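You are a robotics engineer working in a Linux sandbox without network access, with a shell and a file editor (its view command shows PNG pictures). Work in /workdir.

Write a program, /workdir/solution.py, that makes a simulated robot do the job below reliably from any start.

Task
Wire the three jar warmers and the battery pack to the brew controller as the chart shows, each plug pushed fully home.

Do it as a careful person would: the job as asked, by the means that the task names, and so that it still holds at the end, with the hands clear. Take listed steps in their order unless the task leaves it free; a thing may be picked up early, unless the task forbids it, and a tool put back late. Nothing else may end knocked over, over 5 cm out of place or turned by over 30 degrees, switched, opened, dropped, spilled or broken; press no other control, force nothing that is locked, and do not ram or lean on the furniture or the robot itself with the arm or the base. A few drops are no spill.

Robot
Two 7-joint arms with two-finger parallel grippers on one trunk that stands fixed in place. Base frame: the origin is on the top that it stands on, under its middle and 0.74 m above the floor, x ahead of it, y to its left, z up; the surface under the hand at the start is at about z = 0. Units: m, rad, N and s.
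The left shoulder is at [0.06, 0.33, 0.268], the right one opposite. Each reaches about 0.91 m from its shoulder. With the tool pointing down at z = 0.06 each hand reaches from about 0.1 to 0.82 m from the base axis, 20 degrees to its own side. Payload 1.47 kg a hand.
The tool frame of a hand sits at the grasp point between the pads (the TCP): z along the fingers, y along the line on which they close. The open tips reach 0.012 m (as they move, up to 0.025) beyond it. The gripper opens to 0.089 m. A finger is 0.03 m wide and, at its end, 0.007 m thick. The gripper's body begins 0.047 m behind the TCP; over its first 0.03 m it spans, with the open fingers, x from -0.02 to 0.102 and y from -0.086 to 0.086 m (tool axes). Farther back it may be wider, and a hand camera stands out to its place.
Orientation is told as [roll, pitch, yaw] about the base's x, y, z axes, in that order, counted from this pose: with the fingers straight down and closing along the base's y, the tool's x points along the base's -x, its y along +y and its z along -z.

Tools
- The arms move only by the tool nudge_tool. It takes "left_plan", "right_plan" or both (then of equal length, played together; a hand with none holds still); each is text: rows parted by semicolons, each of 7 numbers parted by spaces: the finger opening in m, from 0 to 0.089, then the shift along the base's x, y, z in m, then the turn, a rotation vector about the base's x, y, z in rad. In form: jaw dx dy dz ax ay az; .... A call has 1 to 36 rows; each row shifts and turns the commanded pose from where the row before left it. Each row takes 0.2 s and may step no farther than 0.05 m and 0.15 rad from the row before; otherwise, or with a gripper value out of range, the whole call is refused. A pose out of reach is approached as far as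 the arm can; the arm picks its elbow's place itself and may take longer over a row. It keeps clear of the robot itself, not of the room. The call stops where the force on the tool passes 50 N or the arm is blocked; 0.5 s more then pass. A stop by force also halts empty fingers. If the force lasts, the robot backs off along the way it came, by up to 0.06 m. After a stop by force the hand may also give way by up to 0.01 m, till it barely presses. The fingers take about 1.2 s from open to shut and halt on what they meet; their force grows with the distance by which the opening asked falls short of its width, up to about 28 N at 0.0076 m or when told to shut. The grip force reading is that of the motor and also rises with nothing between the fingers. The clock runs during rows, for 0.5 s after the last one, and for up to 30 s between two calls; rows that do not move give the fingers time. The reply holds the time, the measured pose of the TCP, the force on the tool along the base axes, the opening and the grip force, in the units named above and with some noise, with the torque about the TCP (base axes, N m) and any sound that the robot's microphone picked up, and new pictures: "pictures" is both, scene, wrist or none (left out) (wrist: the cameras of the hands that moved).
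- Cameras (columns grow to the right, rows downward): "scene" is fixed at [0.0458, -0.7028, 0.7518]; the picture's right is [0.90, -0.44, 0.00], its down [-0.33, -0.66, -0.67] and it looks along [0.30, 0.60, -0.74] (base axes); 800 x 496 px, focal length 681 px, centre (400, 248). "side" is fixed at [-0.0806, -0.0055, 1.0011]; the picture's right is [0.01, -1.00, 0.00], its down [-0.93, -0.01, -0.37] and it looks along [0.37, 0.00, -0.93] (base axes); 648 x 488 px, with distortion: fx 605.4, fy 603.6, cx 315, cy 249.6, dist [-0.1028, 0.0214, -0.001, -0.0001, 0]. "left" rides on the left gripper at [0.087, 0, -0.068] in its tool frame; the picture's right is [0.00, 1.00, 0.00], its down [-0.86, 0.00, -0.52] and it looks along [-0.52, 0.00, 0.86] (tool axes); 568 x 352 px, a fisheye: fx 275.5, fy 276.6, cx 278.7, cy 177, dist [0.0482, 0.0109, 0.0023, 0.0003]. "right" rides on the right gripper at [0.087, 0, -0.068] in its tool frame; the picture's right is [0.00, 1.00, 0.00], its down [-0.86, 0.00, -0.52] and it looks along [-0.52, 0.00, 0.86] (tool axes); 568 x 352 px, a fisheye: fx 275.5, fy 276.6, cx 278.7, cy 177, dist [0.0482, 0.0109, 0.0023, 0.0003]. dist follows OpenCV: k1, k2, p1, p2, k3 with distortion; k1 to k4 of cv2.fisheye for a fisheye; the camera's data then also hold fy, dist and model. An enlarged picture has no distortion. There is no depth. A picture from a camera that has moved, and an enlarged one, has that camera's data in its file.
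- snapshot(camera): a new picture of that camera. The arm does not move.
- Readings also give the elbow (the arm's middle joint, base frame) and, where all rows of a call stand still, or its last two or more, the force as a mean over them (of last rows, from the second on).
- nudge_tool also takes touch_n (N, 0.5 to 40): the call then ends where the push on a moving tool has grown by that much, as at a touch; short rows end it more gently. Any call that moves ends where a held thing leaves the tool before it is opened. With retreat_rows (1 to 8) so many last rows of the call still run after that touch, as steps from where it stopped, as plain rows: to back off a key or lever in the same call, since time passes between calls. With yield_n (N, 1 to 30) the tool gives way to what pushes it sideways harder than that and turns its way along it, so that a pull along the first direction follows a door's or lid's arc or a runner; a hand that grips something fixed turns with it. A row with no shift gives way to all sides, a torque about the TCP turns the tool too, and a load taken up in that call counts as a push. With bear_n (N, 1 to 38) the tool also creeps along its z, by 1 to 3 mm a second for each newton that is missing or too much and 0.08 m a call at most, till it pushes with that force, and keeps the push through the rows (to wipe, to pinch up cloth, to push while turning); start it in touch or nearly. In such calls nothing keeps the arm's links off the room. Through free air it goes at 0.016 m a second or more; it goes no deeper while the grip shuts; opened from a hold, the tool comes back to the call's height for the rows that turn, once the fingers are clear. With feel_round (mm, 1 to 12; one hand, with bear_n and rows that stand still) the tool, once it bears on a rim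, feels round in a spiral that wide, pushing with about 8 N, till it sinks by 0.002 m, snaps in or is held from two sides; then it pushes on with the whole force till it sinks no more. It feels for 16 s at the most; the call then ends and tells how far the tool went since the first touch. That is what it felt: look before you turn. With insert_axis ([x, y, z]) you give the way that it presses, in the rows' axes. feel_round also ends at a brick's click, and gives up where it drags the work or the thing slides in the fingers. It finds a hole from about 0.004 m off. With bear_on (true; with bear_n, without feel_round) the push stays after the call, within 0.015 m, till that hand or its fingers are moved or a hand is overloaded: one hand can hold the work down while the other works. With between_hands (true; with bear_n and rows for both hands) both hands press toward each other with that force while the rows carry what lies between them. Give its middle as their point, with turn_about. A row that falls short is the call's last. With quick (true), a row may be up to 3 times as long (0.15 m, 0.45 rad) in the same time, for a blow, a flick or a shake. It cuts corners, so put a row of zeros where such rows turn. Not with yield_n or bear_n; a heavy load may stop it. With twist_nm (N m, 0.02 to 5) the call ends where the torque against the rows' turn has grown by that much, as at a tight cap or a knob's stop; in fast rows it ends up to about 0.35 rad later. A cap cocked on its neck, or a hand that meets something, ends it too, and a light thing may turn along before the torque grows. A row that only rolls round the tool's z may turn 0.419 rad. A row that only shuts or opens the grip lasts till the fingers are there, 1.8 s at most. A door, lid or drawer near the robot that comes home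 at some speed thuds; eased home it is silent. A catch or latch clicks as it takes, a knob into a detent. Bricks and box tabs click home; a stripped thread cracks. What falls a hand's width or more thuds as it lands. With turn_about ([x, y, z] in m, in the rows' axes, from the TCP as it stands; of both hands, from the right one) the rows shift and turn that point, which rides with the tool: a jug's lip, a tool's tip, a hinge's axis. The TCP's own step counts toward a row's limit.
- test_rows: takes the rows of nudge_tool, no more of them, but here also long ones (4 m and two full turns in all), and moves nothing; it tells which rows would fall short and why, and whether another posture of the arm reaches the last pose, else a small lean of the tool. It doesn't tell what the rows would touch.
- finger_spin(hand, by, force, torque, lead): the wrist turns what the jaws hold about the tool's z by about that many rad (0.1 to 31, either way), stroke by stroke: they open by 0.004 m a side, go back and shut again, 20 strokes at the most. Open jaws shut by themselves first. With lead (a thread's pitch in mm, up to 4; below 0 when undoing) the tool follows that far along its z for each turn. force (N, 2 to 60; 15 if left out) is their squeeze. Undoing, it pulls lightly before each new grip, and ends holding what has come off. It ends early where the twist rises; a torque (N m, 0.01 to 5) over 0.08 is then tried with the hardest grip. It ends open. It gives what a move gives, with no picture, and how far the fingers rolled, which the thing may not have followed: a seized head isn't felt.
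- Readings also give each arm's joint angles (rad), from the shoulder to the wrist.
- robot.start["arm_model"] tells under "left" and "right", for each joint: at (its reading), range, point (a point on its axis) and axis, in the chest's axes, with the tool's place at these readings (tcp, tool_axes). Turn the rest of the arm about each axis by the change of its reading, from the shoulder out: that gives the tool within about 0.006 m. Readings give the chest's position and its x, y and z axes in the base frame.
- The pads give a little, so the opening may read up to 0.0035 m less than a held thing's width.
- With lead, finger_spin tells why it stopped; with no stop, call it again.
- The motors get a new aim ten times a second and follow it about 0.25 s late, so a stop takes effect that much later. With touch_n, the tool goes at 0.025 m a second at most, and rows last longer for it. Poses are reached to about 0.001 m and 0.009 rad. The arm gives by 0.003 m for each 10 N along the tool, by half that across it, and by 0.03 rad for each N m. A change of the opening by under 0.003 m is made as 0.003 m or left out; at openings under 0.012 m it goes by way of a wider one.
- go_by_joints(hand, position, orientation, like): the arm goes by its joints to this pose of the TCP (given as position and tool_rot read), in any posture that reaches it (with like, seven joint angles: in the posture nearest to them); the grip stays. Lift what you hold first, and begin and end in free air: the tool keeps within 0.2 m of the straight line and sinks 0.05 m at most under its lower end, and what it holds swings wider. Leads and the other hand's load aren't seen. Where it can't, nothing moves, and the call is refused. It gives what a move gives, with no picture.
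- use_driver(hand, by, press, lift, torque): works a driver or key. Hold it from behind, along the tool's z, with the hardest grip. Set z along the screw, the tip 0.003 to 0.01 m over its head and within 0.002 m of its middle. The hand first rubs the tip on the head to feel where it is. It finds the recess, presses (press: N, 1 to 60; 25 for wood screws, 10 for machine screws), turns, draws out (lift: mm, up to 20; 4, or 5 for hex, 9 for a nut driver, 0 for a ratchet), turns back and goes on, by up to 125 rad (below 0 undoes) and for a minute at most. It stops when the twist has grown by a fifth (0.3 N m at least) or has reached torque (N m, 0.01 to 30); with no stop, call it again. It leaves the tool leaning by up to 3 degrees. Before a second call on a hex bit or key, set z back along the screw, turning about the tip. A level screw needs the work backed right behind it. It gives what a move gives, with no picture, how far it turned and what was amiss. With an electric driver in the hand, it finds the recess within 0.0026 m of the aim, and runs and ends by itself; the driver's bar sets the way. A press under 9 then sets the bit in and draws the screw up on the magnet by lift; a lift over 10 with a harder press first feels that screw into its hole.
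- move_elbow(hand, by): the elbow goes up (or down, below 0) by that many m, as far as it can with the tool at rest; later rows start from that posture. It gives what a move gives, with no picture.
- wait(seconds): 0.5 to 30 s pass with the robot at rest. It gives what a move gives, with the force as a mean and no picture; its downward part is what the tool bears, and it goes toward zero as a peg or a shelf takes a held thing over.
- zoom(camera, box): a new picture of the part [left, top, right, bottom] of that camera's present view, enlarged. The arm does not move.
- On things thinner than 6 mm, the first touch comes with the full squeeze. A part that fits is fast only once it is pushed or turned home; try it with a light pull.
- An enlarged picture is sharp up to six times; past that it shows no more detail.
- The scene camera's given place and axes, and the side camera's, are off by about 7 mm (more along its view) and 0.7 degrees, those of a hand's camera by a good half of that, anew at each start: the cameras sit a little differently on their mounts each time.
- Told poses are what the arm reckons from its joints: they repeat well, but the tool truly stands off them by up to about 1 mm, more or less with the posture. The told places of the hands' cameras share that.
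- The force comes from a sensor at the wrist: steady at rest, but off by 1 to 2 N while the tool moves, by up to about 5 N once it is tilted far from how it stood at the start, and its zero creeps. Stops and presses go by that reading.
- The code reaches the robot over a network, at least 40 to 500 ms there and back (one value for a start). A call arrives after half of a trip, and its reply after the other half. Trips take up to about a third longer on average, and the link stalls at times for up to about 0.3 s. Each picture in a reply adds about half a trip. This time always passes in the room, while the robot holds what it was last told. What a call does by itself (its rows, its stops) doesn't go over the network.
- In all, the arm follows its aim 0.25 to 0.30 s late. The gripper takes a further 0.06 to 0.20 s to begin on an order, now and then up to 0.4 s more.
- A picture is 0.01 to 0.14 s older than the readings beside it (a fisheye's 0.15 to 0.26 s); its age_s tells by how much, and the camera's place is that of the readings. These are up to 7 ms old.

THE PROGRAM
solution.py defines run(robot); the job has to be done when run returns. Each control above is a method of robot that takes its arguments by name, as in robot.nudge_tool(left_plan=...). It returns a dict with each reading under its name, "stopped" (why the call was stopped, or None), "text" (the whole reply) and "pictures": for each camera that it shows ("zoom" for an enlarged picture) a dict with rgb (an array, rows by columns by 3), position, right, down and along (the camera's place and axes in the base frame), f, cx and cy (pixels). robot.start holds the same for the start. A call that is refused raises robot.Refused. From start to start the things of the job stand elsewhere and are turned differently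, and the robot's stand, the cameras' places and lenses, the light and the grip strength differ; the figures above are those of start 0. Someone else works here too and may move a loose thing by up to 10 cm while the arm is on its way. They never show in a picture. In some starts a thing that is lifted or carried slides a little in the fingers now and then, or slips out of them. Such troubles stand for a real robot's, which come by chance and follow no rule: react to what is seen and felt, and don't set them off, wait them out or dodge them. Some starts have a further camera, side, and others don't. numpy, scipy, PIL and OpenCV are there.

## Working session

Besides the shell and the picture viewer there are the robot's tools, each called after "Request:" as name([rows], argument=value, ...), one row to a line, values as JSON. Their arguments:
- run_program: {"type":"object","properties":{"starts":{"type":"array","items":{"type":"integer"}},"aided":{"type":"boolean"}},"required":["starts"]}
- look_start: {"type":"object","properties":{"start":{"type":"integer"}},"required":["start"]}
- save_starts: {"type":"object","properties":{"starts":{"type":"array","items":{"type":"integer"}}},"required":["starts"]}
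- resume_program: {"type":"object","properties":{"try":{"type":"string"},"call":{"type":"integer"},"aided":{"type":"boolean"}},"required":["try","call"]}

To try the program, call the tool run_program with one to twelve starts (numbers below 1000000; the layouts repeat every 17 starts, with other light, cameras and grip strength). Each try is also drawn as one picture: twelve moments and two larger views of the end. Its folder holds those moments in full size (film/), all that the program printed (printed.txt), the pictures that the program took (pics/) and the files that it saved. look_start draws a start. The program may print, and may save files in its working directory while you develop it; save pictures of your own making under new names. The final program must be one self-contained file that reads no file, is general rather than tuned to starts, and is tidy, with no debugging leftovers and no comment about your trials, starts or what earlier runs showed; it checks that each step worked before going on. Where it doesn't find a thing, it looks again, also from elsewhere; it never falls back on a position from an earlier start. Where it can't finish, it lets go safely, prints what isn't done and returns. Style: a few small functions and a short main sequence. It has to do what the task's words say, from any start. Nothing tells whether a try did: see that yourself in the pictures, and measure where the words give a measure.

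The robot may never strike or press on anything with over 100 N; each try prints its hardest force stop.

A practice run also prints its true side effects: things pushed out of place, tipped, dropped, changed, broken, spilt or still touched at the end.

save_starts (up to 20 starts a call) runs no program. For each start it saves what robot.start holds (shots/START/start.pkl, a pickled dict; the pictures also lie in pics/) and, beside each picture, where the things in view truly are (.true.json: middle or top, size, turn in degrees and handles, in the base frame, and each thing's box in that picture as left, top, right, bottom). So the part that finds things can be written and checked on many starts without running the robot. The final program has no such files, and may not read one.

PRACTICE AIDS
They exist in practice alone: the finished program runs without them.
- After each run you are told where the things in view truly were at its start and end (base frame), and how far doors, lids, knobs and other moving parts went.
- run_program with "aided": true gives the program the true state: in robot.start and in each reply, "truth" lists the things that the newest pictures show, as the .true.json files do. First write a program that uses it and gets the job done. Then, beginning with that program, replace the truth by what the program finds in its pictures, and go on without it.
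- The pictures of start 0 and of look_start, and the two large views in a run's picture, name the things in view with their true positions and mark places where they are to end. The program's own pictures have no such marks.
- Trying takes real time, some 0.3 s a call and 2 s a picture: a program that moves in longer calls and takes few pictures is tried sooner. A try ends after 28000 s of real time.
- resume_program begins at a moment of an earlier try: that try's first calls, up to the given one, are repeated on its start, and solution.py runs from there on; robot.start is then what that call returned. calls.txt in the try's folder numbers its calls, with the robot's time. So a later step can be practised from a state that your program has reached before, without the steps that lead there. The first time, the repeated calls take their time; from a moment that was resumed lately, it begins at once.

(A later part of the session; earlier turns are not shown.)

```bash
cd /workdir; cat dev/dry.py; cat dev/mk.sh; cat dev/state.py; cat dev/dbg.py
```

```text
from two import *
import two as T2
from fake import layout,LAY
import builtins
VERB=len(sys.argv)>1 and 'v' in sys.argv[1]
def dub(a,da,b,db):
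    # cord length needed between two plug rears with exit directions
    best=9
    for k in (0.02,0.035,0.05):
        t=np.linspace(0,1,30)[:,None]; P=[a,a+da*k*1.5,b+db*k*1.5,b]
        c=(1-t)**3*P[0]+3*t*(1-t)**2*P[1]+3*t*t*(1-t)*P[2]+t**3*P[3]
        if k==0.035: best=np.linalg.norm(np.diff(c,axis=0),axis=1).sum()
    return best
class Bot:
    def __init__(s):
        s.q={};s.p={};s.R={};s.w={1:.089,-1:.089};s.hands=[];s.posts=None;s.anchor=None;s.t=0;s.worst={}
        for d in(1,-1): s.place(d,np.array([.33,.3*d,.36]),attitude(UP*d*np.pi/2),np.array([0.1,-0.7,0,2.3,0,1.55,-1.45]))
        pc=pic('/workdir/shots/0/pics/000_left'); s.start=s.rep()|dict(pictures=dict(left=pc,right=pc))
    def place(s,d,p,R,q):
        s.p[d],s.R[d]=p,R; s.q[d],ok=KIN[d].ik(p,R,q); return ok
    def rep(s):
        r=dict(stopped=None,text='snap')
        for d,n in((1,'left'),(-1,'right')):
            r|={n+'_position':s.p[d],n+'_tool_rot':Rotation.from_matrix(s.R[d]@TOOL_DOWN).as_euler('xyz'),n+'_gripper_width':s.w[d],n+'_contact_force':[0,0,0]}
        return r
    def go_by_joints(s,hand,position,orientation,like):
        s.place(1 if hand=='left' else -1,np.array(position),attitude(orientation),np.array(like,float)); return s.rep()
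    def wait(s,seconds): s.t+=seconds; return s.rep()
    def snapshot(s,camera): pass
    def test_rows(s,**k): return dict(text='')
    def nudge_tool(s,**k):
        import inspect
        fr=[f for f in inspect.stack() if f.function not in('nudge_tool','move','go','grip')][0]; name=f'{fr.function}:{fr.lineno}'
        rows={d:np.array([[float(x) for x in r.split()] for r in k[n+'_plan'].split(';')]) for d,n in((1,'left'),(-1,'right')) if n+'_plan' in k}
        N=len(next(iter(rows.values()))); s.t+=N*.2+.8; gap=(9,);bad=set();cord=0;room=9;sing=9
        for i in range(N):
            for d,r in rows.items():
                s.w[d]=max(r[i,0],0.013)
                if np.linalg.norm(r[i,1:4])>.05 or np.linalg.norm(r[i,4:])>.15: bad.add('row')
                if not s.place(d,s.p[d]+r[i,1:4],turn(r[i,4:])@s.R[d],s.q[d]): bad.add(d)
                pp,_,P,A=KIN[d].fk(s.q[d]); sing=min(sing,np.linalg.svd(np.r_[np.cross(A,pp-P).T,0.3*A.T],compute_uv=False)[-1])
                if d in bad: bad|={'j%d'%(j+1) for j in range(7) if min(abs(s.q[d][j]-KIN[d].lim[j]))<0.01}
            if i%2 and i<N-1: continue
            a,b=spheres(1,s.q[1],s.w[1]),spheres(-1,s.q[-1],s.w[-1])
            D=np.linalg.norm(a[:,None,:3]-b[None,:,:3],axis=2)-a[:,None,3]-b[None,:,3]; x,y=np.unravel_index(D.argmin(),D.shape)
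            gap=min(gap,(round(float(D.min()),3),NM[int(a[x,4])],NM[int(b[y,4])]))
            ends=[h.held.carried(s.p[h.side],s.R[h.side]) for h in s.hands if h.held]+([s.anchor] if s.anchor else [])
            if len(ends)==2: cord=max(cord,dub(ends[0].along(-.037),-ends[0].axes[:,2],ends[1].along(-.037),-ends[1].axes[:,2]))
            for d in rows: room=min(room,clearance((s.p[d],Rotation.from_matrix(s.R[d]@TOOL_DOWN).as_euler('xyz')),s.posts))
        flag=gap[0]<0.03 or bad or cord>0.295 or room<0.006 or sing<0.04
        if (flag or VERB) and not getattr(s,'mute',0): builtins.print('    ',name,'gap',gap,'cord %.3f room %.3f sv %.3f'%(cord,room,sing),bad or '')
        return s.rep()
def print(*a): pass
def note_grip(*a): pass
def note_catch(*a): pass
import off
G=off.__dict__
Hand.look=lambda *a,**k:None
def _grip(h,held): h.go(jaw=0); h.held=held
Hand.grip=_grip
G.update(print=print,note_grip=note_grip,note_catch=note_catch,changed=lambda *a:None)
def hp(views,shapes,colour,near):
    holder=[h for h in bot.hands if h.held][0]; yaw=holder.angles[2]+np.pi/2*holder.held.quarters()
    return Plug(colour,HANG+[0.01,0,0.005],turn(UP*yaw)@TOOL_DOWN@turn(UP*np.pi/2)),1
G['hanging_plug']=hp
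def fpick(room,colour):
    h=room.hands[1 if colour=='white' else PK]; plug=Plug(colour,np.array([.36,.22*h.side+room.middle,.007]),np.column_stack([[h.side,0,0],UP,[0,-h.side,0]]))
    (p,a),held=pick_pose(h,plug,TILTS[NW%3]); h.go(p*[1,1,0]+UP*0.5,a,0); h.held=held; return h
TILTS=(0.45,0.05,-0.35)
G['pick']=fpick
Hand.fits=lambda *a:True
def ph(step):
    hand=step.hand
    hand.go(*upright(hand.held,step.socket,step.yaw)); pl=hand.held.carried(hand.position,attitude(hand.angles))
    bot.anchor=None if bot.anchor else pl
    return hand.held,hand.position,hand.angles
G['press_home']=ph
G['print']=lambda *a: builtins.print(' ',*a[1:],round(bot.t)) if a[0] in('WIRE','TROUBLE') else None
Bot.n=0; Bot.Refused=ValueError
for X0,Y0 in [LAY[int(c)] for c in sys.argv[1] if c.isdigit()]:
    bot=Bot(); hands=[Hand(bot,'left'),Hand(bot,'right')]; bot.hands=hands; hands[0].other,hands[1].other=hands[::-1]
    ds,wires=layout(X0,Y0); room=Room(hands,ds); bot.posts=list(room.posts); rank=planner(hands,wires,list(room.posts)); done=frozenset()
    builtins.print('LAYOUT',X0,Y0); PK=0; NW=0
    while rank(done):
        for h in hands: h.rest()
        if 'w' in sys.argv[1]: bot.mute=rank(done)[0][1].colour!='white'
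        done|={lay_wire(room,rank(done))}; PK=1-PK; NW+=1
        if 'o' in sys.argv[1] and NW==3: break
#!/bin/bash
# usage: dev/mk.sh main.py [nodebug]
cd /workdir
cat src/[a-y]*.py $1 > solution.py; [ -z "$2" ] && cat dev/state.py >> solution.py
[ -z "$2" ] && cat dev/dbg.py >> solution.py
python -m py_compile solution.py && wc -l solution.py


# ======== dev state helpers
def restore(robot, folder):
    S=_pk.load(open(f'/workdir/runs/{folder}/survey.pkl','rb'))
    if 'left' not in robot.start.get('pictures',{}) or 'right' not in robot.start['pictures']:
        robot.start=dict(robot.wait(seconds=0.5)); robot.start['pictures']={n:robot.snapshot(camera=n)['pictures'][n] for n in ('left','right')}
    hands=[Hand(robot,'left'),Hand(robot,'right')]
    hands[0].other,hands[1].other=hands[::-1]
    for h,m,g in zip(hands,S['mounts'],S['gains']): h.mount,h.gain=m,g
    ds=[Device(f,*d) for f,d in zip((CONTROLLER,BATTERY,WARMER,WARMER,WARMER),S['devices'])]
    return hands,ds,S
def keep(name,obj): _pk.dump(obj,open(name+'.pkl','wb'))
def truth(robot,colour):
    return [(t['centre'],t.get('yaw'),t.get('tilt')) for t in getattr(robot,'truth',[]) if t['name']==colour+' plug' and t['centre'][2]>0.012]
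_N=[0]
def _near(robot,colour,point):
    T=truth(robot,colour)
    if not T: return None
    c=min(T,key=lambda t:np.linalg.norm(np.array(t[0])-point))
    return np.round((np.array(c[0])-point)*1000,1).tolist(),c[1:]
def note_catch(catcher,plug,fit):
    print('CATCH',catcher.name,plug.colour,'call',catcher.robot.n,'fit %.2f'%fit,'front',plug.front,'way',plug.axes[:,2],'truth',_near(catcher.robot,plug.colour,plug.along(-0.014)))
def note_grip(hand,label,socket=None):
    plug=hand.held.carried(hand.position,attitude(hand.angles))
    hand.look(plug.along(-0.005),0.22)
    print('GRIP',label,hand.name,hand.held.colour,'call',hand.robot.n,'width',hand.width,'truth',_near(hand.robot,plug.colour,plug.along(-0.014)),'' if socket is None else ('front-socket',np.round((plug.front-socket)*1000,1).tolist()))
def dev_wires(ds):
    controller,battery,*warmers=ds
    warmers=sorted(warmers,key=lambda w:-w.origin[1])
    wires=[Wire(f'{"LMR"[k]}-{c}{n}',c,(w.sockets[c,0],controller.sockets[c,n]),controller.facing) for k,(w,n) in enumerate(zip(warmers,(2,1,3))) for c in('red','blue')]
    return wires+[Wire('power','white',(controller.sockets['white',0],battery.sockets['white',0]),controller.facing)]


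# ======== development wrapper (not part of the final program)
import pickle as _pk, time as _time
_out=open('log.txt','w',buffering=1)
def print(*a,**k): _out.write(' '.join(str(x) for x in a)+'\n')
class _Log:
    def __init__(s, robot):
        s._r=robot; s.start=robot.start; s.Refused=robot.Refused; s.n=0; s.t=0; s.last=robot.start
    def __getattr__(s, name):
        fn=getattr(s._r,name)
        def call(**kw):
            s.n+=1; t0=_time.time()
            rep=fn(**kw)
            if 't' in rep: s.t=rep['t']; s.last=rep
            if name in('zoom','snapshot'): print(f'  [{s.n}] {name} {kw.get("camera")}'); 
            elif 'left_position' in rep:
                o={k:v for k,v in kw.items() if not k.endswith('_plan')}
                txt=''
                for h in('left','right'):
                    if h+'_plan' in kw or kw.get('hand')==h:
                        txt+=f" {h[0].upper()} p{rep[h+'_position']} r{rep[h+'_tool_rot']} f{rep[h+'_contact_force']} w{rep[h+'_gripper_width']}/{rep[h+'_finger_force']} q{[round(v,2) for v in rep[h+'_joint angles']]}"
                extra=[l for l in rep['text'].split('\n') if not l.startswith(('stops so','t:','left_','right_','chest','left joints','right joints'))]
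                print(f'  [{s.n}] t={s.t} {name}{txt} {o or ""} {extra or ""}')
            else: print(f'  [{s.n}] {name}: {rep["text"][:400]}')
            if 'truth' in rep: s.truth=rep['truth']
            return rep
        return call
_run=run
def run(robot):
    np.set_printoptions(precision=4,suppress=True,linewidth=200)
    try: return _run(_Log(robot))
    except Exception:
        import traceback; print(traceback.format_exc()); raise
```

```bash
cd /workdir; cat src/a_core.py src/g_room.py src/h_pick.py
```

```text
"""Wire the jar warmers and the battery pack to the brew controller as the chart shows."""
import functools
from dataclasses import dataclass

import cv2
import numpy as np
from scipy.ndimage import binary_fill_holes, map_coordinates, median_filter
from scipy.optimize import least_squares
from scipy.spatial.distance import cdist
from scipy.spatial.transform import Rotation

UP = np.array([0.0, 0.0, 1.0])
TOOL_DOWN = np.diag([-1.0, 1.0, -1.0])
SHOULDER = np.array([0.06, 0.33, 0.268])
CAMERA_IN_TOOL = np.array([0.087, 0.0, -0.068])
CAMERA_PITCH = 0.545          # angle between the fingers and the hand camera's axis
OPEN = 0.089
ELBOW_UP = [0.1, -0.7, 0, 2.3, 0, 1.55, -1.45]        # the usual posture, with the wrist free to turn either way
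WRIST_OVER = [0.3, 0.1, 0.6, 2.75, -2.7, -0.2, 1.6]   # the posture for reaching down close to the shoulder


class Trouble(Exception):
    """A step did not work."""


class Stuck(Exception):
    """The job cannot be finished."""


def unit(v):
    return v / np.linalg.norm(v, axis=-1, keepdims=True)


def turn(vector):
    return Rotation.from_rotvec(vector).as_matrix()


def heading(angle):
    return np.array([np.cos(angle), np.sin(angle), 0.0])


def wrap(angle):
    return (angle + np.pi) % (2 * np.pi) - np.pi


def attitude(angles):
    """Tool axes for [roll, pitch, yaw]."""
    return Rotation.from_euler("xyz", angles).as_matrix() @ TOOL_DOWN


# ---------------------------------------------------------------- cameras

class View:
    """A picture with its camera model, corrected by the camera's mount (turn, shift) and colour gain."""

    def __init__(self, picture, mount=np.zeros(6), gain=np.ones(3)):
        self.picture = picture
        self.rgb = np.float32(picture["rgb"] * gain)
        told = np.column_stack([picture["right"], picture["down"], picture["along"]])
        told = Rotation.from_matrix(told).as_matrix()
        self.axes = told @ turn(mount[:3])
        self.origin = np.asarray(picture["position"]) + told @ mount[3:]
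        self.focal = np.array([picture["f"], picture.get("fy", picture["f"])])
        self.centre = np.array([picture["cx"], picture["cy"]]) - 0.5
        self.fisheye = picture["dist"] if picture.get("model") == "fisheye" else None

    def _stretch(self, angle):
        return 1 + sum(k * angle ** (2 * i + 2) for i, k in enumerate(self.fisheye))

    def pixels(self, points):
        local = (np.asarray(points) - self.origin) @ self.axes
        if self.fisheye is None:
            flat = local[..., :2] / np.maximum(local[..., 2:], 1e-4)
        else:
            radius = np.linalg.norm(local[..., :2], axis=-1, keepdims=True) + 1e-12
            angle = np.arctan2(radius, local[..., 2:])
            flat = local[..., :2] / radius * angle * self._stretch(angle)
        return flat * self.focal + self.centre

    def rays(self, pixels):
        flat = (np.asarray(pixels, float) - self.centre) / self.focal
        depth = np.ones_like(flat[..., :1])
        if self.fisheye is not None:
            radius = angle = np.linalg.norm(flat, axis=-1, keepdims=True) + 1e-12
            for _ in range(8):
                angle = radius / self._stretch(angle)
            flat, depth = flat / radius * np.sin(angle), np.cos(angle)
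        return unit(np.concatenate([flat, depth], -1)) @ self.axes.T

    def sample(self, points):
        """The colours at which a grid of points appears; black outside the picture."""
        at = np.clip(self.pixels(points), -9, 9999).astype(np.float32)
        return cv2.remap(self.rgb, at[..., 0], at[..., 1], cv2.INTER_LINEAR)


# ---------------------------------------------------------------- arms

class Hand:
    """One arm, with its last readings and the plug that it holds (in the tool frame)."""

    def __init__(self, robot, name):
        self.robot, self.name = robot, name
        self.side = 1 if name == "left" else -1
        self.mount, self.gain = np.zeros(6), np.ones(3)
        self.lens = View(robot.start["pictures"][name])
        self.angles, self.held, self.other = np.zeros(3), None, None
        self.read(robot.start)
        self.jaw = min(self.width, OPEN)

    def read(self, reply):
        self.position = np.array(reply[self.name + "_position"])
        self.angles = self.angles + wrap(np.array(reply[self.name + "_tool_rot"]) - self.angles)
        self.width = reply[self.name + "_gripper_width"]
        self.force = np.array(reply[self.name + "_contact_force"])

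    def go(self, position=None, angles=None, jaw=None, **options):
        return move([(self, position, angles, jaw)], **options)

    def fits(self, held):
        return abs(self.width - BODY[held.colour][held.quarters()]) < 0.003

    def grip(self, held):
        """Shut the fingers on a plug that is to sit in them as `held`."""
        self.go(jaw=0)
        if not self.fits(held):
            raise Trouble(f"the {self.name} hand missed a {held.colour} plug")
        self.held = held

    def release(self, gap):
        self.held = None
        self.go(jaw=min(self.width + gap, OPEN))

    def can_reach(self, *poses):
        """Whether the arm can go through these poses from where it is."""
        rows, path = [], [(self.position, self.angles), *poses]
        for start, end in zip(path, path[1:]):
            rows += rows_between(start, end, self.jaw, 4 + int(abs(end[1] - start[1]).max() * 2), eased=False)
        return "short" not in self.robot.test_rows(**{self.name + "_plan": "; ".join(rows)})["text"]

    def unfold(self, position, angles, like):
        """Go to a pose by the joints, in the posture nearest to `like`."""
        reply = self.robot.go_by_joints(hand=self.name, position=position.tolist(), orientation=angles.tolist(), like=like)
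        self.angles = angles
        self.read(reply)

    def rest(self):
        self.unfold(*waiting(self), ELBOW_UP)

    def look(self, point=None, field=0.62):
        """An enlarged picture round a point, field rad to each side."""
        axes = attitude(self.angles)
        right, down, along = (axes @ turn([0, -CAMERA_PITCH, 0]) @ turn(UP * np.pi / 2)).T
        lens = View(self.lens.picture | dict(position=self.position + axes @ CAMERA_IN_TOOL, right=right, down=down,
                                             along=along), self.mount)
        height, width = lens.rgb.shape[:2]
        half = min(field * lens.focal[0], height / 2)
        x, y = np.clip(lens.centre if point is None else lens.pixels(point), half, [width - half, height - half])
        box = [int(x - half), int(y - half), int(x + half), int(y + half)]
        return View(self.robot.zoom(camera=self.name, box=box)["pictures"]["zoom"], self.mount, self.gain)


def waiting(hand):
    return np.array([0.33, 0.4 * hand.side, 0.36]), UP * hand.side * np.pi / 2


def pose_for(held, plug):
    """The tool pose at which a plug that sits in the tool as `held` stands as `plug`."""
    axes = plug.axes @ held.axes.T
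    return plug.front - axes @ held.front, Rotation.from_matrix(axes @ TOOL_DOWN).as_euler("xyz")


def wrist(hand, pose):
    """Where the wrist is for a pose, from the shoulder, mirrored to the left side."""
    return (pose[0] - 0.25 * attitude(pose[1])[:, 2]) * [1, hand.side, 1] - SHOULDER


def rows_between(start, end, jaw, count, eased=True):
    """Rows from one pose to another, easing in and out so that a hanging plug stays still."""
    share = np.linspace(0, 1, count + 1)
    if eased and count > 3:
        share = share - np.sin(2 * np.pi * share) / (2 * np.pi)
    places, angles = (a + np.outer(share, b - a) for a, b in zip(start, end))
    turns = Rotation.from_euler("xyz", angles)
    rows = np.hstack([np.diff(places, axis=0), (turns[1:] * turns[:-1].inv()).as_rotvec()])
    return [" ".join(f"{v:.5f}" for v in (jaw, *row)) for row in rows]


def move(goals, seconds=0.0, **options):
    """Take hands together to their goals (hand, position, angles, jaw); None keeps a value."""
    goals = [(hand, hand.position if p is None else np.array(p, float),
              hand.angles if a is None else np.array(a, float), hand.jaw if j is None else j)
             for hand, p, a, j in goals]
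    hands = goals[0][0], goals[0][0].other
    need = max(max(np.linalg.norm(p - hand.position) / 0.024, abs(a - hand.angles).sum() / 0.07)
               for hand, p, a, _ in goals)
    count = int(np.ceil(max(need, seconds / 0.2, 1)))
    plans = {hand.name + "_plan": rows_between((hand.position, hand.angles), (p, a), j, count, eased=not options)
             for hand, p, a, j in goals}
    for first in range(0, count, 36):
        reply = hands[0].robot.nudge_tool(
            **{key: "; ".join(rows[first:first + 36]) for key, rows in plans.items()}, **options)
        if reply["stopped"]:
            break
    for hand, _, a, j in goals:
        hand.angles, hand.jaw = (hand.angles + a) / 2, j
    for hand in hands:
        hand.read(reply)
    for hand in hands:
        if hand.held and not hand.fits(hand.held):
            hand.held = None
            raise Trouble(f"a plug slipped out of the {hand.name} hand")
    for hand, p, a, _ in goals:
        if not options and max(np.linalg.norm(hand.position - p), 0.1 * abs(hand.angles - a).max()) > 0.01:
            raise Trouble(f"the {hand.name} hand fell short of its goal ({reply['stopped']})")
    return reply


def camera_over(eye, target, yaw):
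    """The tool pose that puts the hand camera at eye, tipped toward target in the plane of that yaw."""
    sight = np.asarray(target, float) - eye
    angles = np.array([0, CAMERA_PITCH - np.arctan2(sight @ heading(yaw), -sight[2]), yaw])
    return eye - attitude(angles) @ CAMERA_IN_TOOL, angles


# ---------------------------------------------------------------- room for the hand

TIP = np.array([0.015, 0, 0.025])     # a corner of the nearly shut fingers in the tool frame
LEAN = 0.73                           # between the fingers and a plug that is held for plugging in
HULL = np.array([(x, y * side, z, radius) for side in (1, -1) for x, y, z, radius in (     # balls that cover the hand
    (-11.5, 11, 21, 3.5), (11.5, 11, 21, 3.5), (-8, 14.5, 9, 7), (8, 14.5, 9, 7), (-8, 14.5, -3, 7), (8, 14.5, -3, 7),
    (0, 20, -22, 15), (0, 46, -40, 14), (4, 27, -75, 30), (0, 15, -120, 40), (0, 0, -180, 45), (0, 0, -250, 55),
    (89, 0, -80, 21), (62, 0, -102, 12), (-40, 0, -100, 20))]) / 1000
ROBOT_POSTS = [(0, 0, 0.055, 0.11), (0.055, 0, 0.035, 0.11), (-0.03, 0, 0.04, 0.5), (0.06, 0.33, 0.075, 0.4),
               (0.06, -0.33, 0.075, 0.4)]


def post(point, radius, top):
    return (*point[:2], radius, top)


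def plug_post(socket):
    return post(socket, 0.008, socket[2] + 0.045)


def fixed_posts(warmers):
    """Upright posts (x, y, radius, top) that cover the robot's feet, the jars and the chart leaning behind them."""
    posts = list(ROBOT_POSTS)
    for warmer in warmers:
        posts.append(post(warmer.spot(0, 72), 0.031, 0.105))
        posts += [post(warmer.spot(right, 172 + 0.45 * top), 0.02, top / 1000 + 0.015)
                  for right in range(-100, 101, 20) for top in range(0, 271, 30)]
    return posts


def hull(pose):
    return pose[0] + HULL[:, :3] @ attitude(pose[1]).T


def clearance(pose, posts):
    """How near the hand comes to the posts."""
    balls, posts = hull(pose), np.array(posts)
    beside = np.linalg.norm(balls[:, None, :2] - posts[:, :2], axis=2) - posts[:, 2]
    return (np.hypot(np.maximum(beside, 0), np.maximum(balls[:, 2:] - posts[:, 3], 0)) - HULL[:, 3:]).min()


def withdraw(room, hand):
    """Go to the waiting place by way of the point that leaves most room to the posts and the other hand."""
    others, start, end = hull((hand.other.position, hand.other.angles)), (hand.position, hand.angles), waiting(hand)

    def merit(via):
        poses = [[a + (b - a) * share for a, b in zip(*leg)] for leg in ((start, via), (via, end))
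                 for share in np.linspace(0.2, 1, 7)]
        gaps = [min(clearance(pose, room.posts) * 2, (cdist(hull(pose), others) - HULL[:, 3] - HULL[:, 3:]).min())
                for pose in poses]
        return min(*gaps, 0.07) - 0.02 * np.linalg.norm(via[0] - start[0]) - max(np.linalg.norm(wrist(hand, via)) - 0.62, 0)

    hand.go(*max(((hand.position + [x, y * hand.side, max(z - hand.position[2], 0)], hand.angles)
                  for x in (-0.06, -0.02, 0.03) for y in (-0.04, 0, 0.05, 0.1, 0.16) for z in (0.26, 0.34)), key=merit), seconds=2)
    hand.go(*end)


def grip(colour, lean, front, quarters=0):
    """A plug in the tool frame, its tip leaning toward the camera and the fingers on its sides or faces."""
    return Plug(colour, front, turn([0, lean, 0]) @ turn(UP * (quarters - 1) * np.pi / 2))


def plugging_grip(colour, quarters=0):
    """The grip that leaves the front of a plug standing out past the fingertips."""
    return grip(colour, LEAN, TIP * [0.33, 1, 1] + turn([0, LEAN, 0]) @ UP * 0.0106, quarters)


def upright(held, socket, yaw):
    """The tool pose at which a held plug stands home in a socket."""
    angles = np.array([0, -np.arctan2(*held.axes[::2, 2]), yaw])
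    return socket - attitude(angles) @ held.front, angles


# ---------------------------------------------------------------- the order of work

@dataclass(eq=False)
class Wire:
    name: str
    colour: str
    sockets: tuple
    facing: float


@dataclass
class Step:
    """How one plug goes in: where, by which hand, at which yaw, and whether the fingers are on its faces."""
    socket: np.ndarray
    hand: Hand
    yaw: float
    quarters: int


def planner(hands, wires, posts):
    """A function that ranks the ways to go on after some wires are done: (cost of all the rest, wire, steps)."""

    @functools.cache
    def options(wire, end, hand):
        """For each swing of the hand: its cost to the arm, and the room to fixed things and to each socket's plug."""
        swings = np.radians(np.arange(0, 271, 90) if wire.colour == "white" else np.arange(-40, 91, 5))
        poses = [upright(plugging_grip(wire.colour), wire.sockets[end], wire.facing + hand.side * s) for s in swings]
        wrists = np.array([wrist(hand, pose) for pose in poses])
        free = swings - np.arctan2(wrists[:, 1], wrists[:, 0])
        stretch = np.linalg.norm(wrists, axis=1)
        costs = (abs(swings) / 2 + 2 * np.maximum(1.1 - free, 0) + 20 * np.maximum(0.65 - free, 0)
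                 + 50 * np.maximum(free - 6.1, 0) + 300 * np.maximum(abs(stretch - 0.435) - 0.195, 0))
        rooms = {(other, k): np.array([clearance(pose, [plug_post(socket)]) for pose in poses])
                 for other in wires for k, socket in enumerate(other.sockets)}
        return swings, costs, np.array([clearance(pose, posts) for pose in poses]), rooms

    def best_step(wire, end, hand, plugged, first):
        swings, costs, room, rooms = options(wire, end, hand)
        room = np.min([room] + [rooms[key] for key in plugged], 0)
        costs = costs + 1000 * np.maximum(0.002 - room, 0) + 30 * np.maximum(0.015 - room, 0)
        costs += 99 * (first & (0.45 < swings) & (swings < 4.5))
        swing = swings[costs.argmin()]
        quarters = round(swing / (np.pi / 2)) % 2 if wire.colour == "white" else 0
        return costs.min(), Step(wire.sockets[end], hand, wire.facing + hand.side * swing, quarters)

    @functools.cache
    def ranking(done):
        plugged, ranked = [(wire, end) for wire in done for end in (0, 1)], []
        for wire in (wire for wire in wires if wire not in done):
            rest = ranking(done | {wire})
            later = rest[0][0] + 3 * (wire.colour == "white") if rest else 0
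            for end in (0, 1):
                for first, second in (hands, hands[::-1]):
                    costs, steps = zip(best_step(wire, end, first, plugged, True),
                                       best_step(wire, 1 - end, second, plugged + [(wire, end)], False))
                    ranked.append((sum(costs) + later + 1.5 * end, wire, steps))
        return sorted(ranked, key=lambda option: option[0])

    return ranking


# ---------------------------------------------------------------- picking a lead up

def pick_pose(hand, plug, tilt):
    """The pose for gripping a lying plug with the hand tilted back over its cord, and the plug in that grip."""
    held = grip(plug.colour, np.pi / 2 - tilt, np.zeros(3))
    held.front = TIP * UP + held.axes @ [0, plug.front[2] - 0.0015 - TIP[0] * abs(np.sin(tilt)), 0.015 * (1 - tilt)]
    position, angles = pose_for(held, plug)
    stop = np.arctan2(*wrist(hand, (position, angles))[1::-1])
    angles[2] = hand.side * (stop + (hand.side * angles[2] - stop) % (2 * np.pi))
    return (position, angles), held


def finger_room(view, plug):
    """The share of bare table where the fingers come down beside a lying plug."""
    half = BODY[plug.colour][0] / 2
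    across, back = np.meshgrid(np.outer([1, -1], np.linspace(0.005, 0.018, 12) + half), np.linspace(-0.036, 0, 24))
    points = plug.front + across[..., None] * plug.axes[:, 0] + back[..., None] * plug.axes[:, 2]
    return np.mean(coloured(view.sample(points), "wood") > 0)


def pick_options(room, hand, colour):
    """The ways for a hand to take a lead that it sees: (merit, hand, plug, tilt). Ways tried before count less."""
    view, options = hand.look(), []
    for plug, uncovered in lying_plugs(view, colour, room.devices):
        for tilt in (0.75, 0.6, 0.45, 0.26, 0.05, -0.15, -0.35):
            pose, _ = pick_pose(hand, plug, tilt)
            gap, stretch = clearance(pose, room.posts), np.linalg.norm(wrist(hand, pose))
            tried = sum(1 + (tilt == other) for front, other in room.tried if np.linalg.norm(front - plug.front) < 0.015)
            if gap > 0.002 and stretch < 0.64:
                merit = uncovered + 3 * finger_room(view, plug) + min(gap, 0.03) * 30 + min(tilt, 2.25 - 4 * tilt) - 0.7 * tried
                options.append((merit - 25 * max(0.27 - stretch, 0) - abs(stretch - 0.4), hand, plug, tilt))
    return options


def find_lead(room, colour):
    """The best way to take a lead of a colour: (hand, plug, tilt). The table is searched from several places."""
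    for x, y, z in ((0.31, 0.28, 0.45), (0.2, 0.2, 0.4), (0.45, 0.3, 0.4)):
        eyes = [np.array([x, room.middle + y * hand.side, z]) for hand in room.hands]
        move([(hand, *camera_over(eye, eye * [1, 1, 0], hand.side * np.pi / 2), OPEN) for hand, eye in zip(room.hands, eyes)])
        options = [option for hand in room.hands for option in pick_options(room, hand, colour)]
        if options:
            return max(options, key=lambda option: option[0])[1:]
    raise Trouble(f"no {colour} lead was found within reach")


def pick(room, colour):
    """Take a lead by one plug, after a close look, and lift it clear of the table."""
    hand, plug, tilt = find_lead(room, colour)
    room.tried.append((plug.front, tilt))
    hand.other.go(*waiting(hand.other))
    position, angles = pick_pose(hand, plug, tilt)[0]
    above = position + UP * 0.15, np.array([0, max(tilt, 0), angles[2]])
    cramped = not hand.can_reach(above, (position + UP * 0.07, angles), (position, angles))
    if cramped:
        hand.unfold(above[0] + UP * 0.05, above[1], WRIST_OVER)
    hand.go(*above)
    again = [p for p, _ in lying_plugs(hand.look(plug.front), colour, room.devices)
             if np.linalg.norm(p.front - plug.front) < 0.008]
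    if not again:
        raise Trouble("the lead has moved")
    (position, angles), held = pick_pose(hand, again[0], tilt)
    print('PICK', hand.name, colour, position, angles, np.linalg.norm(wrist(hand, (position, angles))).round(3), clearance((position, angles), room.posts).round(3), cramped, (again[0].front-plug.front)*1000)
    angles = hand.angles + wrap(angles - hand.angles)
    hand.go(position + UP * 0.07, angles, BODY[colour][0] + 0.013)
    hand.go(position + UP * 0.016, angles, seconds=1)
    if hand.go(position, angles, seconds=1, touch_n=8)["stopped"]:
        raise Trouble("the fingers met something on the way down")
    hand.grip(held)
    hand.go(position + UP * 0.08, seconds=1.5)
    hand.go([max(position[0], 0.24), position[1], 0.5 - 0.08 * cramped], seconds=4.2)
    if cramped:
        lay_down(room, hand)
        raise Trouble("a lead lay close to the shoulder and was moved out")
    return hand


def lay_down(room, hand):
    """Lay the lead that hangs from a hand on the table at that hand's side."""
    spot, angles = room.devices[0].spot(20 - 270 * hand.side, 150) * [1, 1, 0], np.array([0, 0.3, hand.side * np.pi / 2])
    hand.go(spot + [0, 0.08 * hand.side, 0.4], angles, seconds=4.2)
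    hand.go(spot + [0, 0.08 * hand.side, 0.25], seconds=2)
    hand.go(spot + UP * 0.06, seconds=3)
    hand.go(spot + UP * 0.035, seconds=1, touch_n=6)
    let_go(hand)
    hand.go(spot + UP * 0.28)
    hand.rest()
```

```bash
cd /workdir; cat src/i_hang.py src/e_plugs.py src/f_survey.py
```

```text
# ---------------------------------------------------------------- changing the grip

HANG = np.array([0.33, 0, 0.23])      # where a free plug is to hang
LIFT = 0.07                           # takes a hanging plug out of the way, to see what is behind it


def changed(view, before):
    """Above 0 where a view shows something that was not there before; light and shade count for little."""
    pixels = np.dstack(np.meshgrid(*map(np.arange, view.rgb.shape[1::-1]))).astype(np.float32)
    new, old = (np.log(blur(rgb, 0.8) + 20) for rgb in (view.rgb, before.sample(view.origin + view.rays(pixels) * 0.35)))
    fine_new, fine_old = (grey(image) - blur(grey(image), 4) for image in (new, old))
    shift = peak(cv2.matchTemplate(fine_old[95:-95, 95:-95], fine_new[100:-100, 100:-100], cv2.TM_CCOEFF_NORMED))[1] - 5
    old = cv2.remap(old, pixels + np.float32(shift), None, cv2.INTER_CUBIC)
    old += cv2.resize(median_filter((new - old)[4::8, 4::8], (3, 25, 1)), new.shape[1::-1])
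    allowed = 0.08 + 0.7 * np.linalg.norm(np.gradient(old, axis=(0, 1)), axis=0)
    votes = np.clip(2 * (abs(new - old) / allowed).max(-1) - 2, -1, 1)
    votes = cv2.morphologyEx(cv2.GaussianBlur(votes, (0, 0), 1.2, sigmaY=2.5), cv2.MORPH_CLOSE, np.ones((15, 5)))
    return np.where(binary_fill_holes(votes > 0), abs(votes), votes)


def hanging_plug(views, shapes, colour, near):
    """The lowest plug that hangs near a point, with the share of its outline that fits."""
    span = np.arange(-0.07, 0.071, 0.002)
    points = near + np.stack(np.meshgrid(span, span, span), -1).reshape(-1, 3)
    score = -0.03 * points[:, 2]
    for view, shape in zip(views, shapes):
        distance = edge_distance(view, shape)
        for rise in (-0.007, 0.007):
            depth = -map_coordinates(distance, view.pixels(points + UP * rise).T[::-1], order=1)
            depth *= np.linalg.norm(points - view.origin, axis=1)
            score += (np.minimum(depth, 0.005) - np.maximum(depth - 0.011, 0)) / 2
    guess = Plug(colour, points[score > score.max() - 0.0003].mean(0) - UP * 0.014, TOOL_DOWN @ turn(UP * np.pi / 2))
    return fit_plug(views, shapes, guess, np.array([0.01, 0.01, 0.01, 0.3, 0.3, 10]),
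                    (0, 0.5, 1) if colour != "white" else np.arange(8) * np.pi / 8)


def holding(hand, point, turned=False):
    """The pose from which the lead's other plug hangs at a point; turned gives that plug most of a quarter turn."""
    angles = np.array([0, 0.52, hand.side * 2.85] if turned else [0, 1.05, hand.side * np.pi / 2])
    plug = hand.held.carried(np.zeros(3), attitude(angles))
    half_bend = np.arccos(plug.axes[2, 2]) / 2
    sag = 0.058 * (heading(angles[2]) * np.sin(half_bend) - UP * np.cos(half_bend)) - UP * 0.279
    return point - plug.along(-0.037) - sag, angles


def sight_plug(catcher, holder, turned):
    """The plug that hangs below the holder, from two places; what is behind it is seen first."""
    near = HANG + UP * 0.014
    poses = [camera_over(near - heading(yaw) * 0.18 + UP * 0.125, near, yaw)
             for yaw in (-0.6 * catcher.side, 0.2 * catcher.side)]
    holder.go(*holding(holder, HANG + UP * LIFT, turned), seconds=4.2)
    backs, views = [], []
    for pose in poses:
        catcher.go(*pose, OPEN)
        backs.append(catcher.look(near, 0.42))
    holder.go(*holding(holder, HANG, turned), seconds=2)
    holder.go(seconds=5)
    for pose in poses[::-1]:
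        catcher.go(*pose)
        views.append(catcher.look(near, 0.42))
    plug, fit = hanging_plug(views, list(map(changed, views, backs[::-1])), holder.held.colour, near)
    note_catch(catcher, plug, fit)
    if fit < 0.5:
        raise Trouble("the hanging plug was not seen clearly")
    return plug


def catch(catcher, quarters):
    """Grip the plug that hangs from the other hand, on its sides (quarters 0) or faces (1), ready for plugging in."""
    holder, colour = catcher.other, catcher.other.held.colour
    grips = [plugging_grip(colour, q) for q in range(4) if colour != "white" or q % 2 == quarters]
    likely = colour == "white" and not quarters and not ready(holder)
    for turned in (likely, not likely):
        plug = sight_plug(catcher, holder, turned)
        held = min(grips, key=lambda option: abs(pose_for(option, plug)[1][2] - 0.35 * catcher.side))
        position, angles = pose_for(held, plug)
        print('ANGLES', angles)
        if abs(angles[2] - 0.4 * catcher.side) < 1:
            catcher.go(position - heading(angles[2]) * 0.04, angles, 0.045)
            catcher.go(position, angles, seconds=1.2)
            catcher.grip(held)
            note_grip(catcher, 'caught')
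            return
    raise Trouble("the hanging plug is turned away")


def on_circle(hand, rise, yaw):
    """The pose in which a hand holds its end of the taut cord on an upright circle: rise 0 at its foot, pi at its top."""
    stages = [0, np.pi / 2, np.pi]
    angles = np.array([0, np.interp(rise, stages, [-LEAN, 0.2, 1.05]), np.interp(rise, stages, [yaw, yaw, hand.side * np.pi / 2])])
    end = HANG + UP * 0.205 + 0.108 * np.array([0, hand.side * np.sin(rise), -np.cos(rise)])
    return end - hand.held.carried(np.zeros(3), attitude(angles)).along(-0.077), angles


def change_places(rising, yaw):
    """With a plug in each hand, bring the lower hand on top; the other comes down to a yaw."""
    sinking, old_yaw = rising.other, rising.angles[2] * (abs(rising.angles[2]) > 2)
    for rise in np.linspace(0, np.pi, 5):
        goals = [(rising, *on_circle(rising, rise, old_yaw), None), (sinking, *on_circle(sinking, np.pi - rise, yaw), None)]
        if move(goals, touch_n=12)["stopped"]:
            raise Trouble("the cord has caught on a hand")


def let_go(hand):
    """Open the fingers and draw them back: by a little among the devices, wide in free air."""
    if hand.position[2] < 0.15:
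        hand.release(0.006)
        hand.go(hand.position + UP * 0.05, seconds=1.2)
    else:
        hand.release(0.037)
        hand.go(hand.position - attitude(hand.angles)[:, 2] * 0.06, seconds=1.5)


# ---------------------------------------------------------------- plugs

BODY = dict(red=(0.013, 0.013, 0.028), blue=(0.013, 0.013, 0.028), white=(0.018, 0.011, 0.027))
BLADE = (0.012, 0.0045, 0.009)
ROUNDING = 0.0025
ON_TABLE = np.array([0.01, 0.0003, 0.01, 0.01, 0.3, 0.01])
PIN = dict(red=0.009, blue=0.014, white=0.009)
EDGES = np.array([np.roll([a, b, t], k + 1) for k in range(3) for a in (-1, 1) for b in (-1, 1)
                  for t in np.linspace(-0.99, 0.99, 9 if k == 2 else 4)])


@dataclass
class Plug:
    """A plug: the middle of its body's front, and its axes (across, through, toward the tip) as columns."""
    colour: str
    front: np.ndarray
    axes: np.ndarray

    def along(self, distance):
        return self.front + self.axes[:, 2] * distance

    def moved(self, change):
        """Shifted and turned about its middle, in its own axes."""
        axes = self.axes @ turn(change[3:])
        return Plug(self.colour, self.along(-0.014) + self.axes @ change[:3] + axes[:, 2] * 0.014, axes)

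    def quarters(self):
        """For a plug in a tool's frame: 0 if the fingers are on its sides, 1 if on its faces."""
        return int(abs(self.axes[1, 1]) > 0.7)

    def carried(self, position, axes):
        """From a tool's frame into the base frame."""
        return Plug(self.colour, position + axes @ self.front, axes @ self.axes)

    def outline(self, view, with_blade):
        """Pixels of points that lie a little inside the plug's outline, how far inside, and which of them count."""
        found = []
        for size, middle, inset in ((BODY[self.colour], -0.5, ROUNDING), (BLADE, 0.5, 0.001))[:1 + with_blade]:
            local = EDGES * (np.array(size) / 2 - inset) + UP * size[2] * middle
            sight = (view.origin - self.front) @ self.axes - local
            rim = ((sight * EDGES > 0) & (abs(EDGES) == 1)).sum(1) == 1
            aside = abs((local * unit(np.cross(sight, UP))).sum(1))
            if size is BLADE:
                rim &= EDGES[:, 2] > 0.7
            else:
                rim &= (EDGES[:, 2] > -1) | (aside > 0.0035)
                rim &= (EDGES[:, 2] < 1) | (aside > (0.006 if self.colour == "white" else 0.0025))
            found.append((view.pixels(self.front + local @ self.axes.T), np.where(rim, inset, np.nan)))
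        return [np.concatenate(part) for part in zip(*found)]


def disc(size):
    return cv2.getStructuringElement(cv2.MORPH_ELLIPSE, (size, size))


def edge_distance(view, shape):
    """For each pixel, how far it lies outside the parts where shape is above 0, as an angle."""
    mask = np.uint8(cv2.resize(shape, None, fx=2, fy=2) > 0)
    outside, inside = (cv2.distanceTransform(m, cv2.DIST_L2, 5) for m in (1 - mask, mask))
    return cv2.resize(outside - inside + mask - 0.5, shape.shape[::-1], interpolation=cv2.INTER_AREA) / 2 / view.focal[0]


def fit_plug(views, shapes, guess, doubt, rolls=(0,)):
    """The plug pose whose outline fits the shapes in the views, and the share of the outline that does.

    doubt tells how far the guess may be off along and about each of its axes."""
    fields = [edge_distance(view, shape) * np.linalg.norm(guess.front - view.origin) for view, shape in zip(views, shapes)]

    def misses(change):
        found = []
        for view, field in zip(views, fields):
            at, inset = guess.moved(change).outline(view, guess.colour == "white" and len(views) > 1)
            found.append(map_coordinates(field, at.T[::-1], float, order=1, mode="nearest") + inset)
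        return np.concatenate(found)

    def residuals(change, scale):
        miss = np.nan_to_num(misses(change)) / scale
        return np.append(np.sign(miss) * np.sqrt(np.log1p(miss ** 2)), change / doubt)

    fits = []
    for roll in rolls:
        change = np.array([0, 0, 0, 0, 0, roll], float)
        for scale in (0.003, 0.0012, 0.0005):
            result = least_squares(residuals, change, x_scale=[0.001] * 3 + [0.06] * 3, args=(scale,), max_nfev=25)
            change = result.x
        fits.append((result.cost, tuple(change)))
    change = np.array(min(fits)[1])
    miss = misses(change)
    return guess.moved(change), np.mean(abs(miss[np.isfinite(miss)]) < 0.0009)


def lying_plugs(view, colour, devices):
    """The plugs of a colour that lie on the table, each with whether its lead lies uncovered."""
    patch = Patch(np.array([0.33, view.origin[1], 0.007]), 0, 0.72, 0.7, 0.001)
    rgb, seen = view.sample(patch.points), unhidden(view, patch.points)
    for device in devices:
        lifted = patch.points + (view.origin - patch.points) * (device.origin[2] - 0.007) / (view.origin[2] - 0.007)
        seen &= device.outside(lifted, device.face.boxes[0]) > 2
    mask, wood = np.uint8((coloured(rgb, colour) > 0) & seen), coloured(rgb, "wood") > 0
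    leads = cv2.connectedComponents(mask)[1]
    count, blobs = cv2.connectedComponents(cv2.morphologyEx(mask, cv2.MORPH_OPEN, disc(9)))
    found = []
    for k in range(1, count):
        blob = np.uint8(blobs == k)
        middle, size, angle = cv2.minAreaRect(cv2.findNonZero(blob))
        around = cv2.dilate(blob, disc(19)) > cv2.dilate(blob, disc(5))
        if not (9 < min(size) < 28 and 21 < max(size) < 55 and wood[around].mean() > 0.45):
            continue
        middle, way = patch.place(middle), heading(-np.radians(angle) - np.pi / 2 * (size[0] > size[1]))
        lead = leads[blob > 0][0]
        offsets = patch.points[leads == lead] - middle
        cable = offsets[(np.linalg.norm(offsets, axis=1) < 0.05) & (abs(offsets @ np.cross(UP, way)) < 0.012)] @ way
        cable = cable[abs(cable) > 0.022]
        way *= -np.sign(cable.sum() or 1)
        front = middle * [1, 1, 0] + way * 0.013 + UP * BODY[colour][1] / 2
        guess = Plug(colour, front, np.column_stack([np.cross(UP, way), UP, way]))
        plug, fit = fit_plug([view], [coloured(view.rgb, colour)], guess, ON_TABLE)
        if fit > 0.6 and len(cable) > 10:
            found.append((plug, lead))
    return [(plug, sum(other == lead for _, other in found) == 2) for plug, lead in found]


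# ---------------------------------------------------------------- survey

# Camera place, point looked at and yaw for the left hand; the right hand's are their mirror images.
SURVEY = (((0.44, 0.15, 0.40), (0.28, 0.15, 0), np.pi), ((0.31, 0.17, 0.36), (0.31, 0.0, 0), np.pi / 2),
          ((0.33, 0.12, 0.45), (0.33, 0.16, 0), np.pi / 2), ((0.27, 0.15, 0.27), (0.27, 0.08, 0), np.pi / 2),
          ((0.13, 0.14, 0.37), (0.32, 0.14, 0), 0), ((0.15, 0.14, 0.22), (0.31, 0.14, 0), 0))


def survey(hands, middle):
    """Look at the table from all sides of a line y = middle and calibrate the hand cameras."""
    views = []
    for eye, target, yaw in SURVEY:
        move([(hand, *camera_over(*np.array([eye, target]) * [1, hand.side, 1] + [0, middle, 0], yaw * hand.side), OPEN)
              for hand in hands])
        views += [hand.look() for hand in hands]
    views = [View(view.picture) for view in views]
    owners = np.arange(len(views)) % 2
    for k, (hand, mount) in enumerate(zip(hands, fit_mounts(views, owners))):
        hand.mount, hand.gain = mount, balance(views[k::2])
    return [View(view.picture, hands[k].mount, hands[k].gain) for view, k in zip(views, owners)]


def study_chart(hands, views, controller, warmers):
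    """Read the chart behind the warmers, from other places if need be."""
    hand, middle = hands[0], np.mean([warmer.origin for warmer in warmers], 0)
    hands[1].rest()
    for back, aside in ((0.09, 0), (0.12, -0.07), (0.12, 0.07), (0.16, 0), (0.05, 0)):
        hand.go(*camera_over(middle + [-back, aside, 0.3], middle + [0.24, aside, 0.15], 0))
        try:
            return read_chart(hand.look(), views, controller, warmers)
        except Trouble as trouble:
            print(trouble)
    raise Trouble("the chart could not be read")
```

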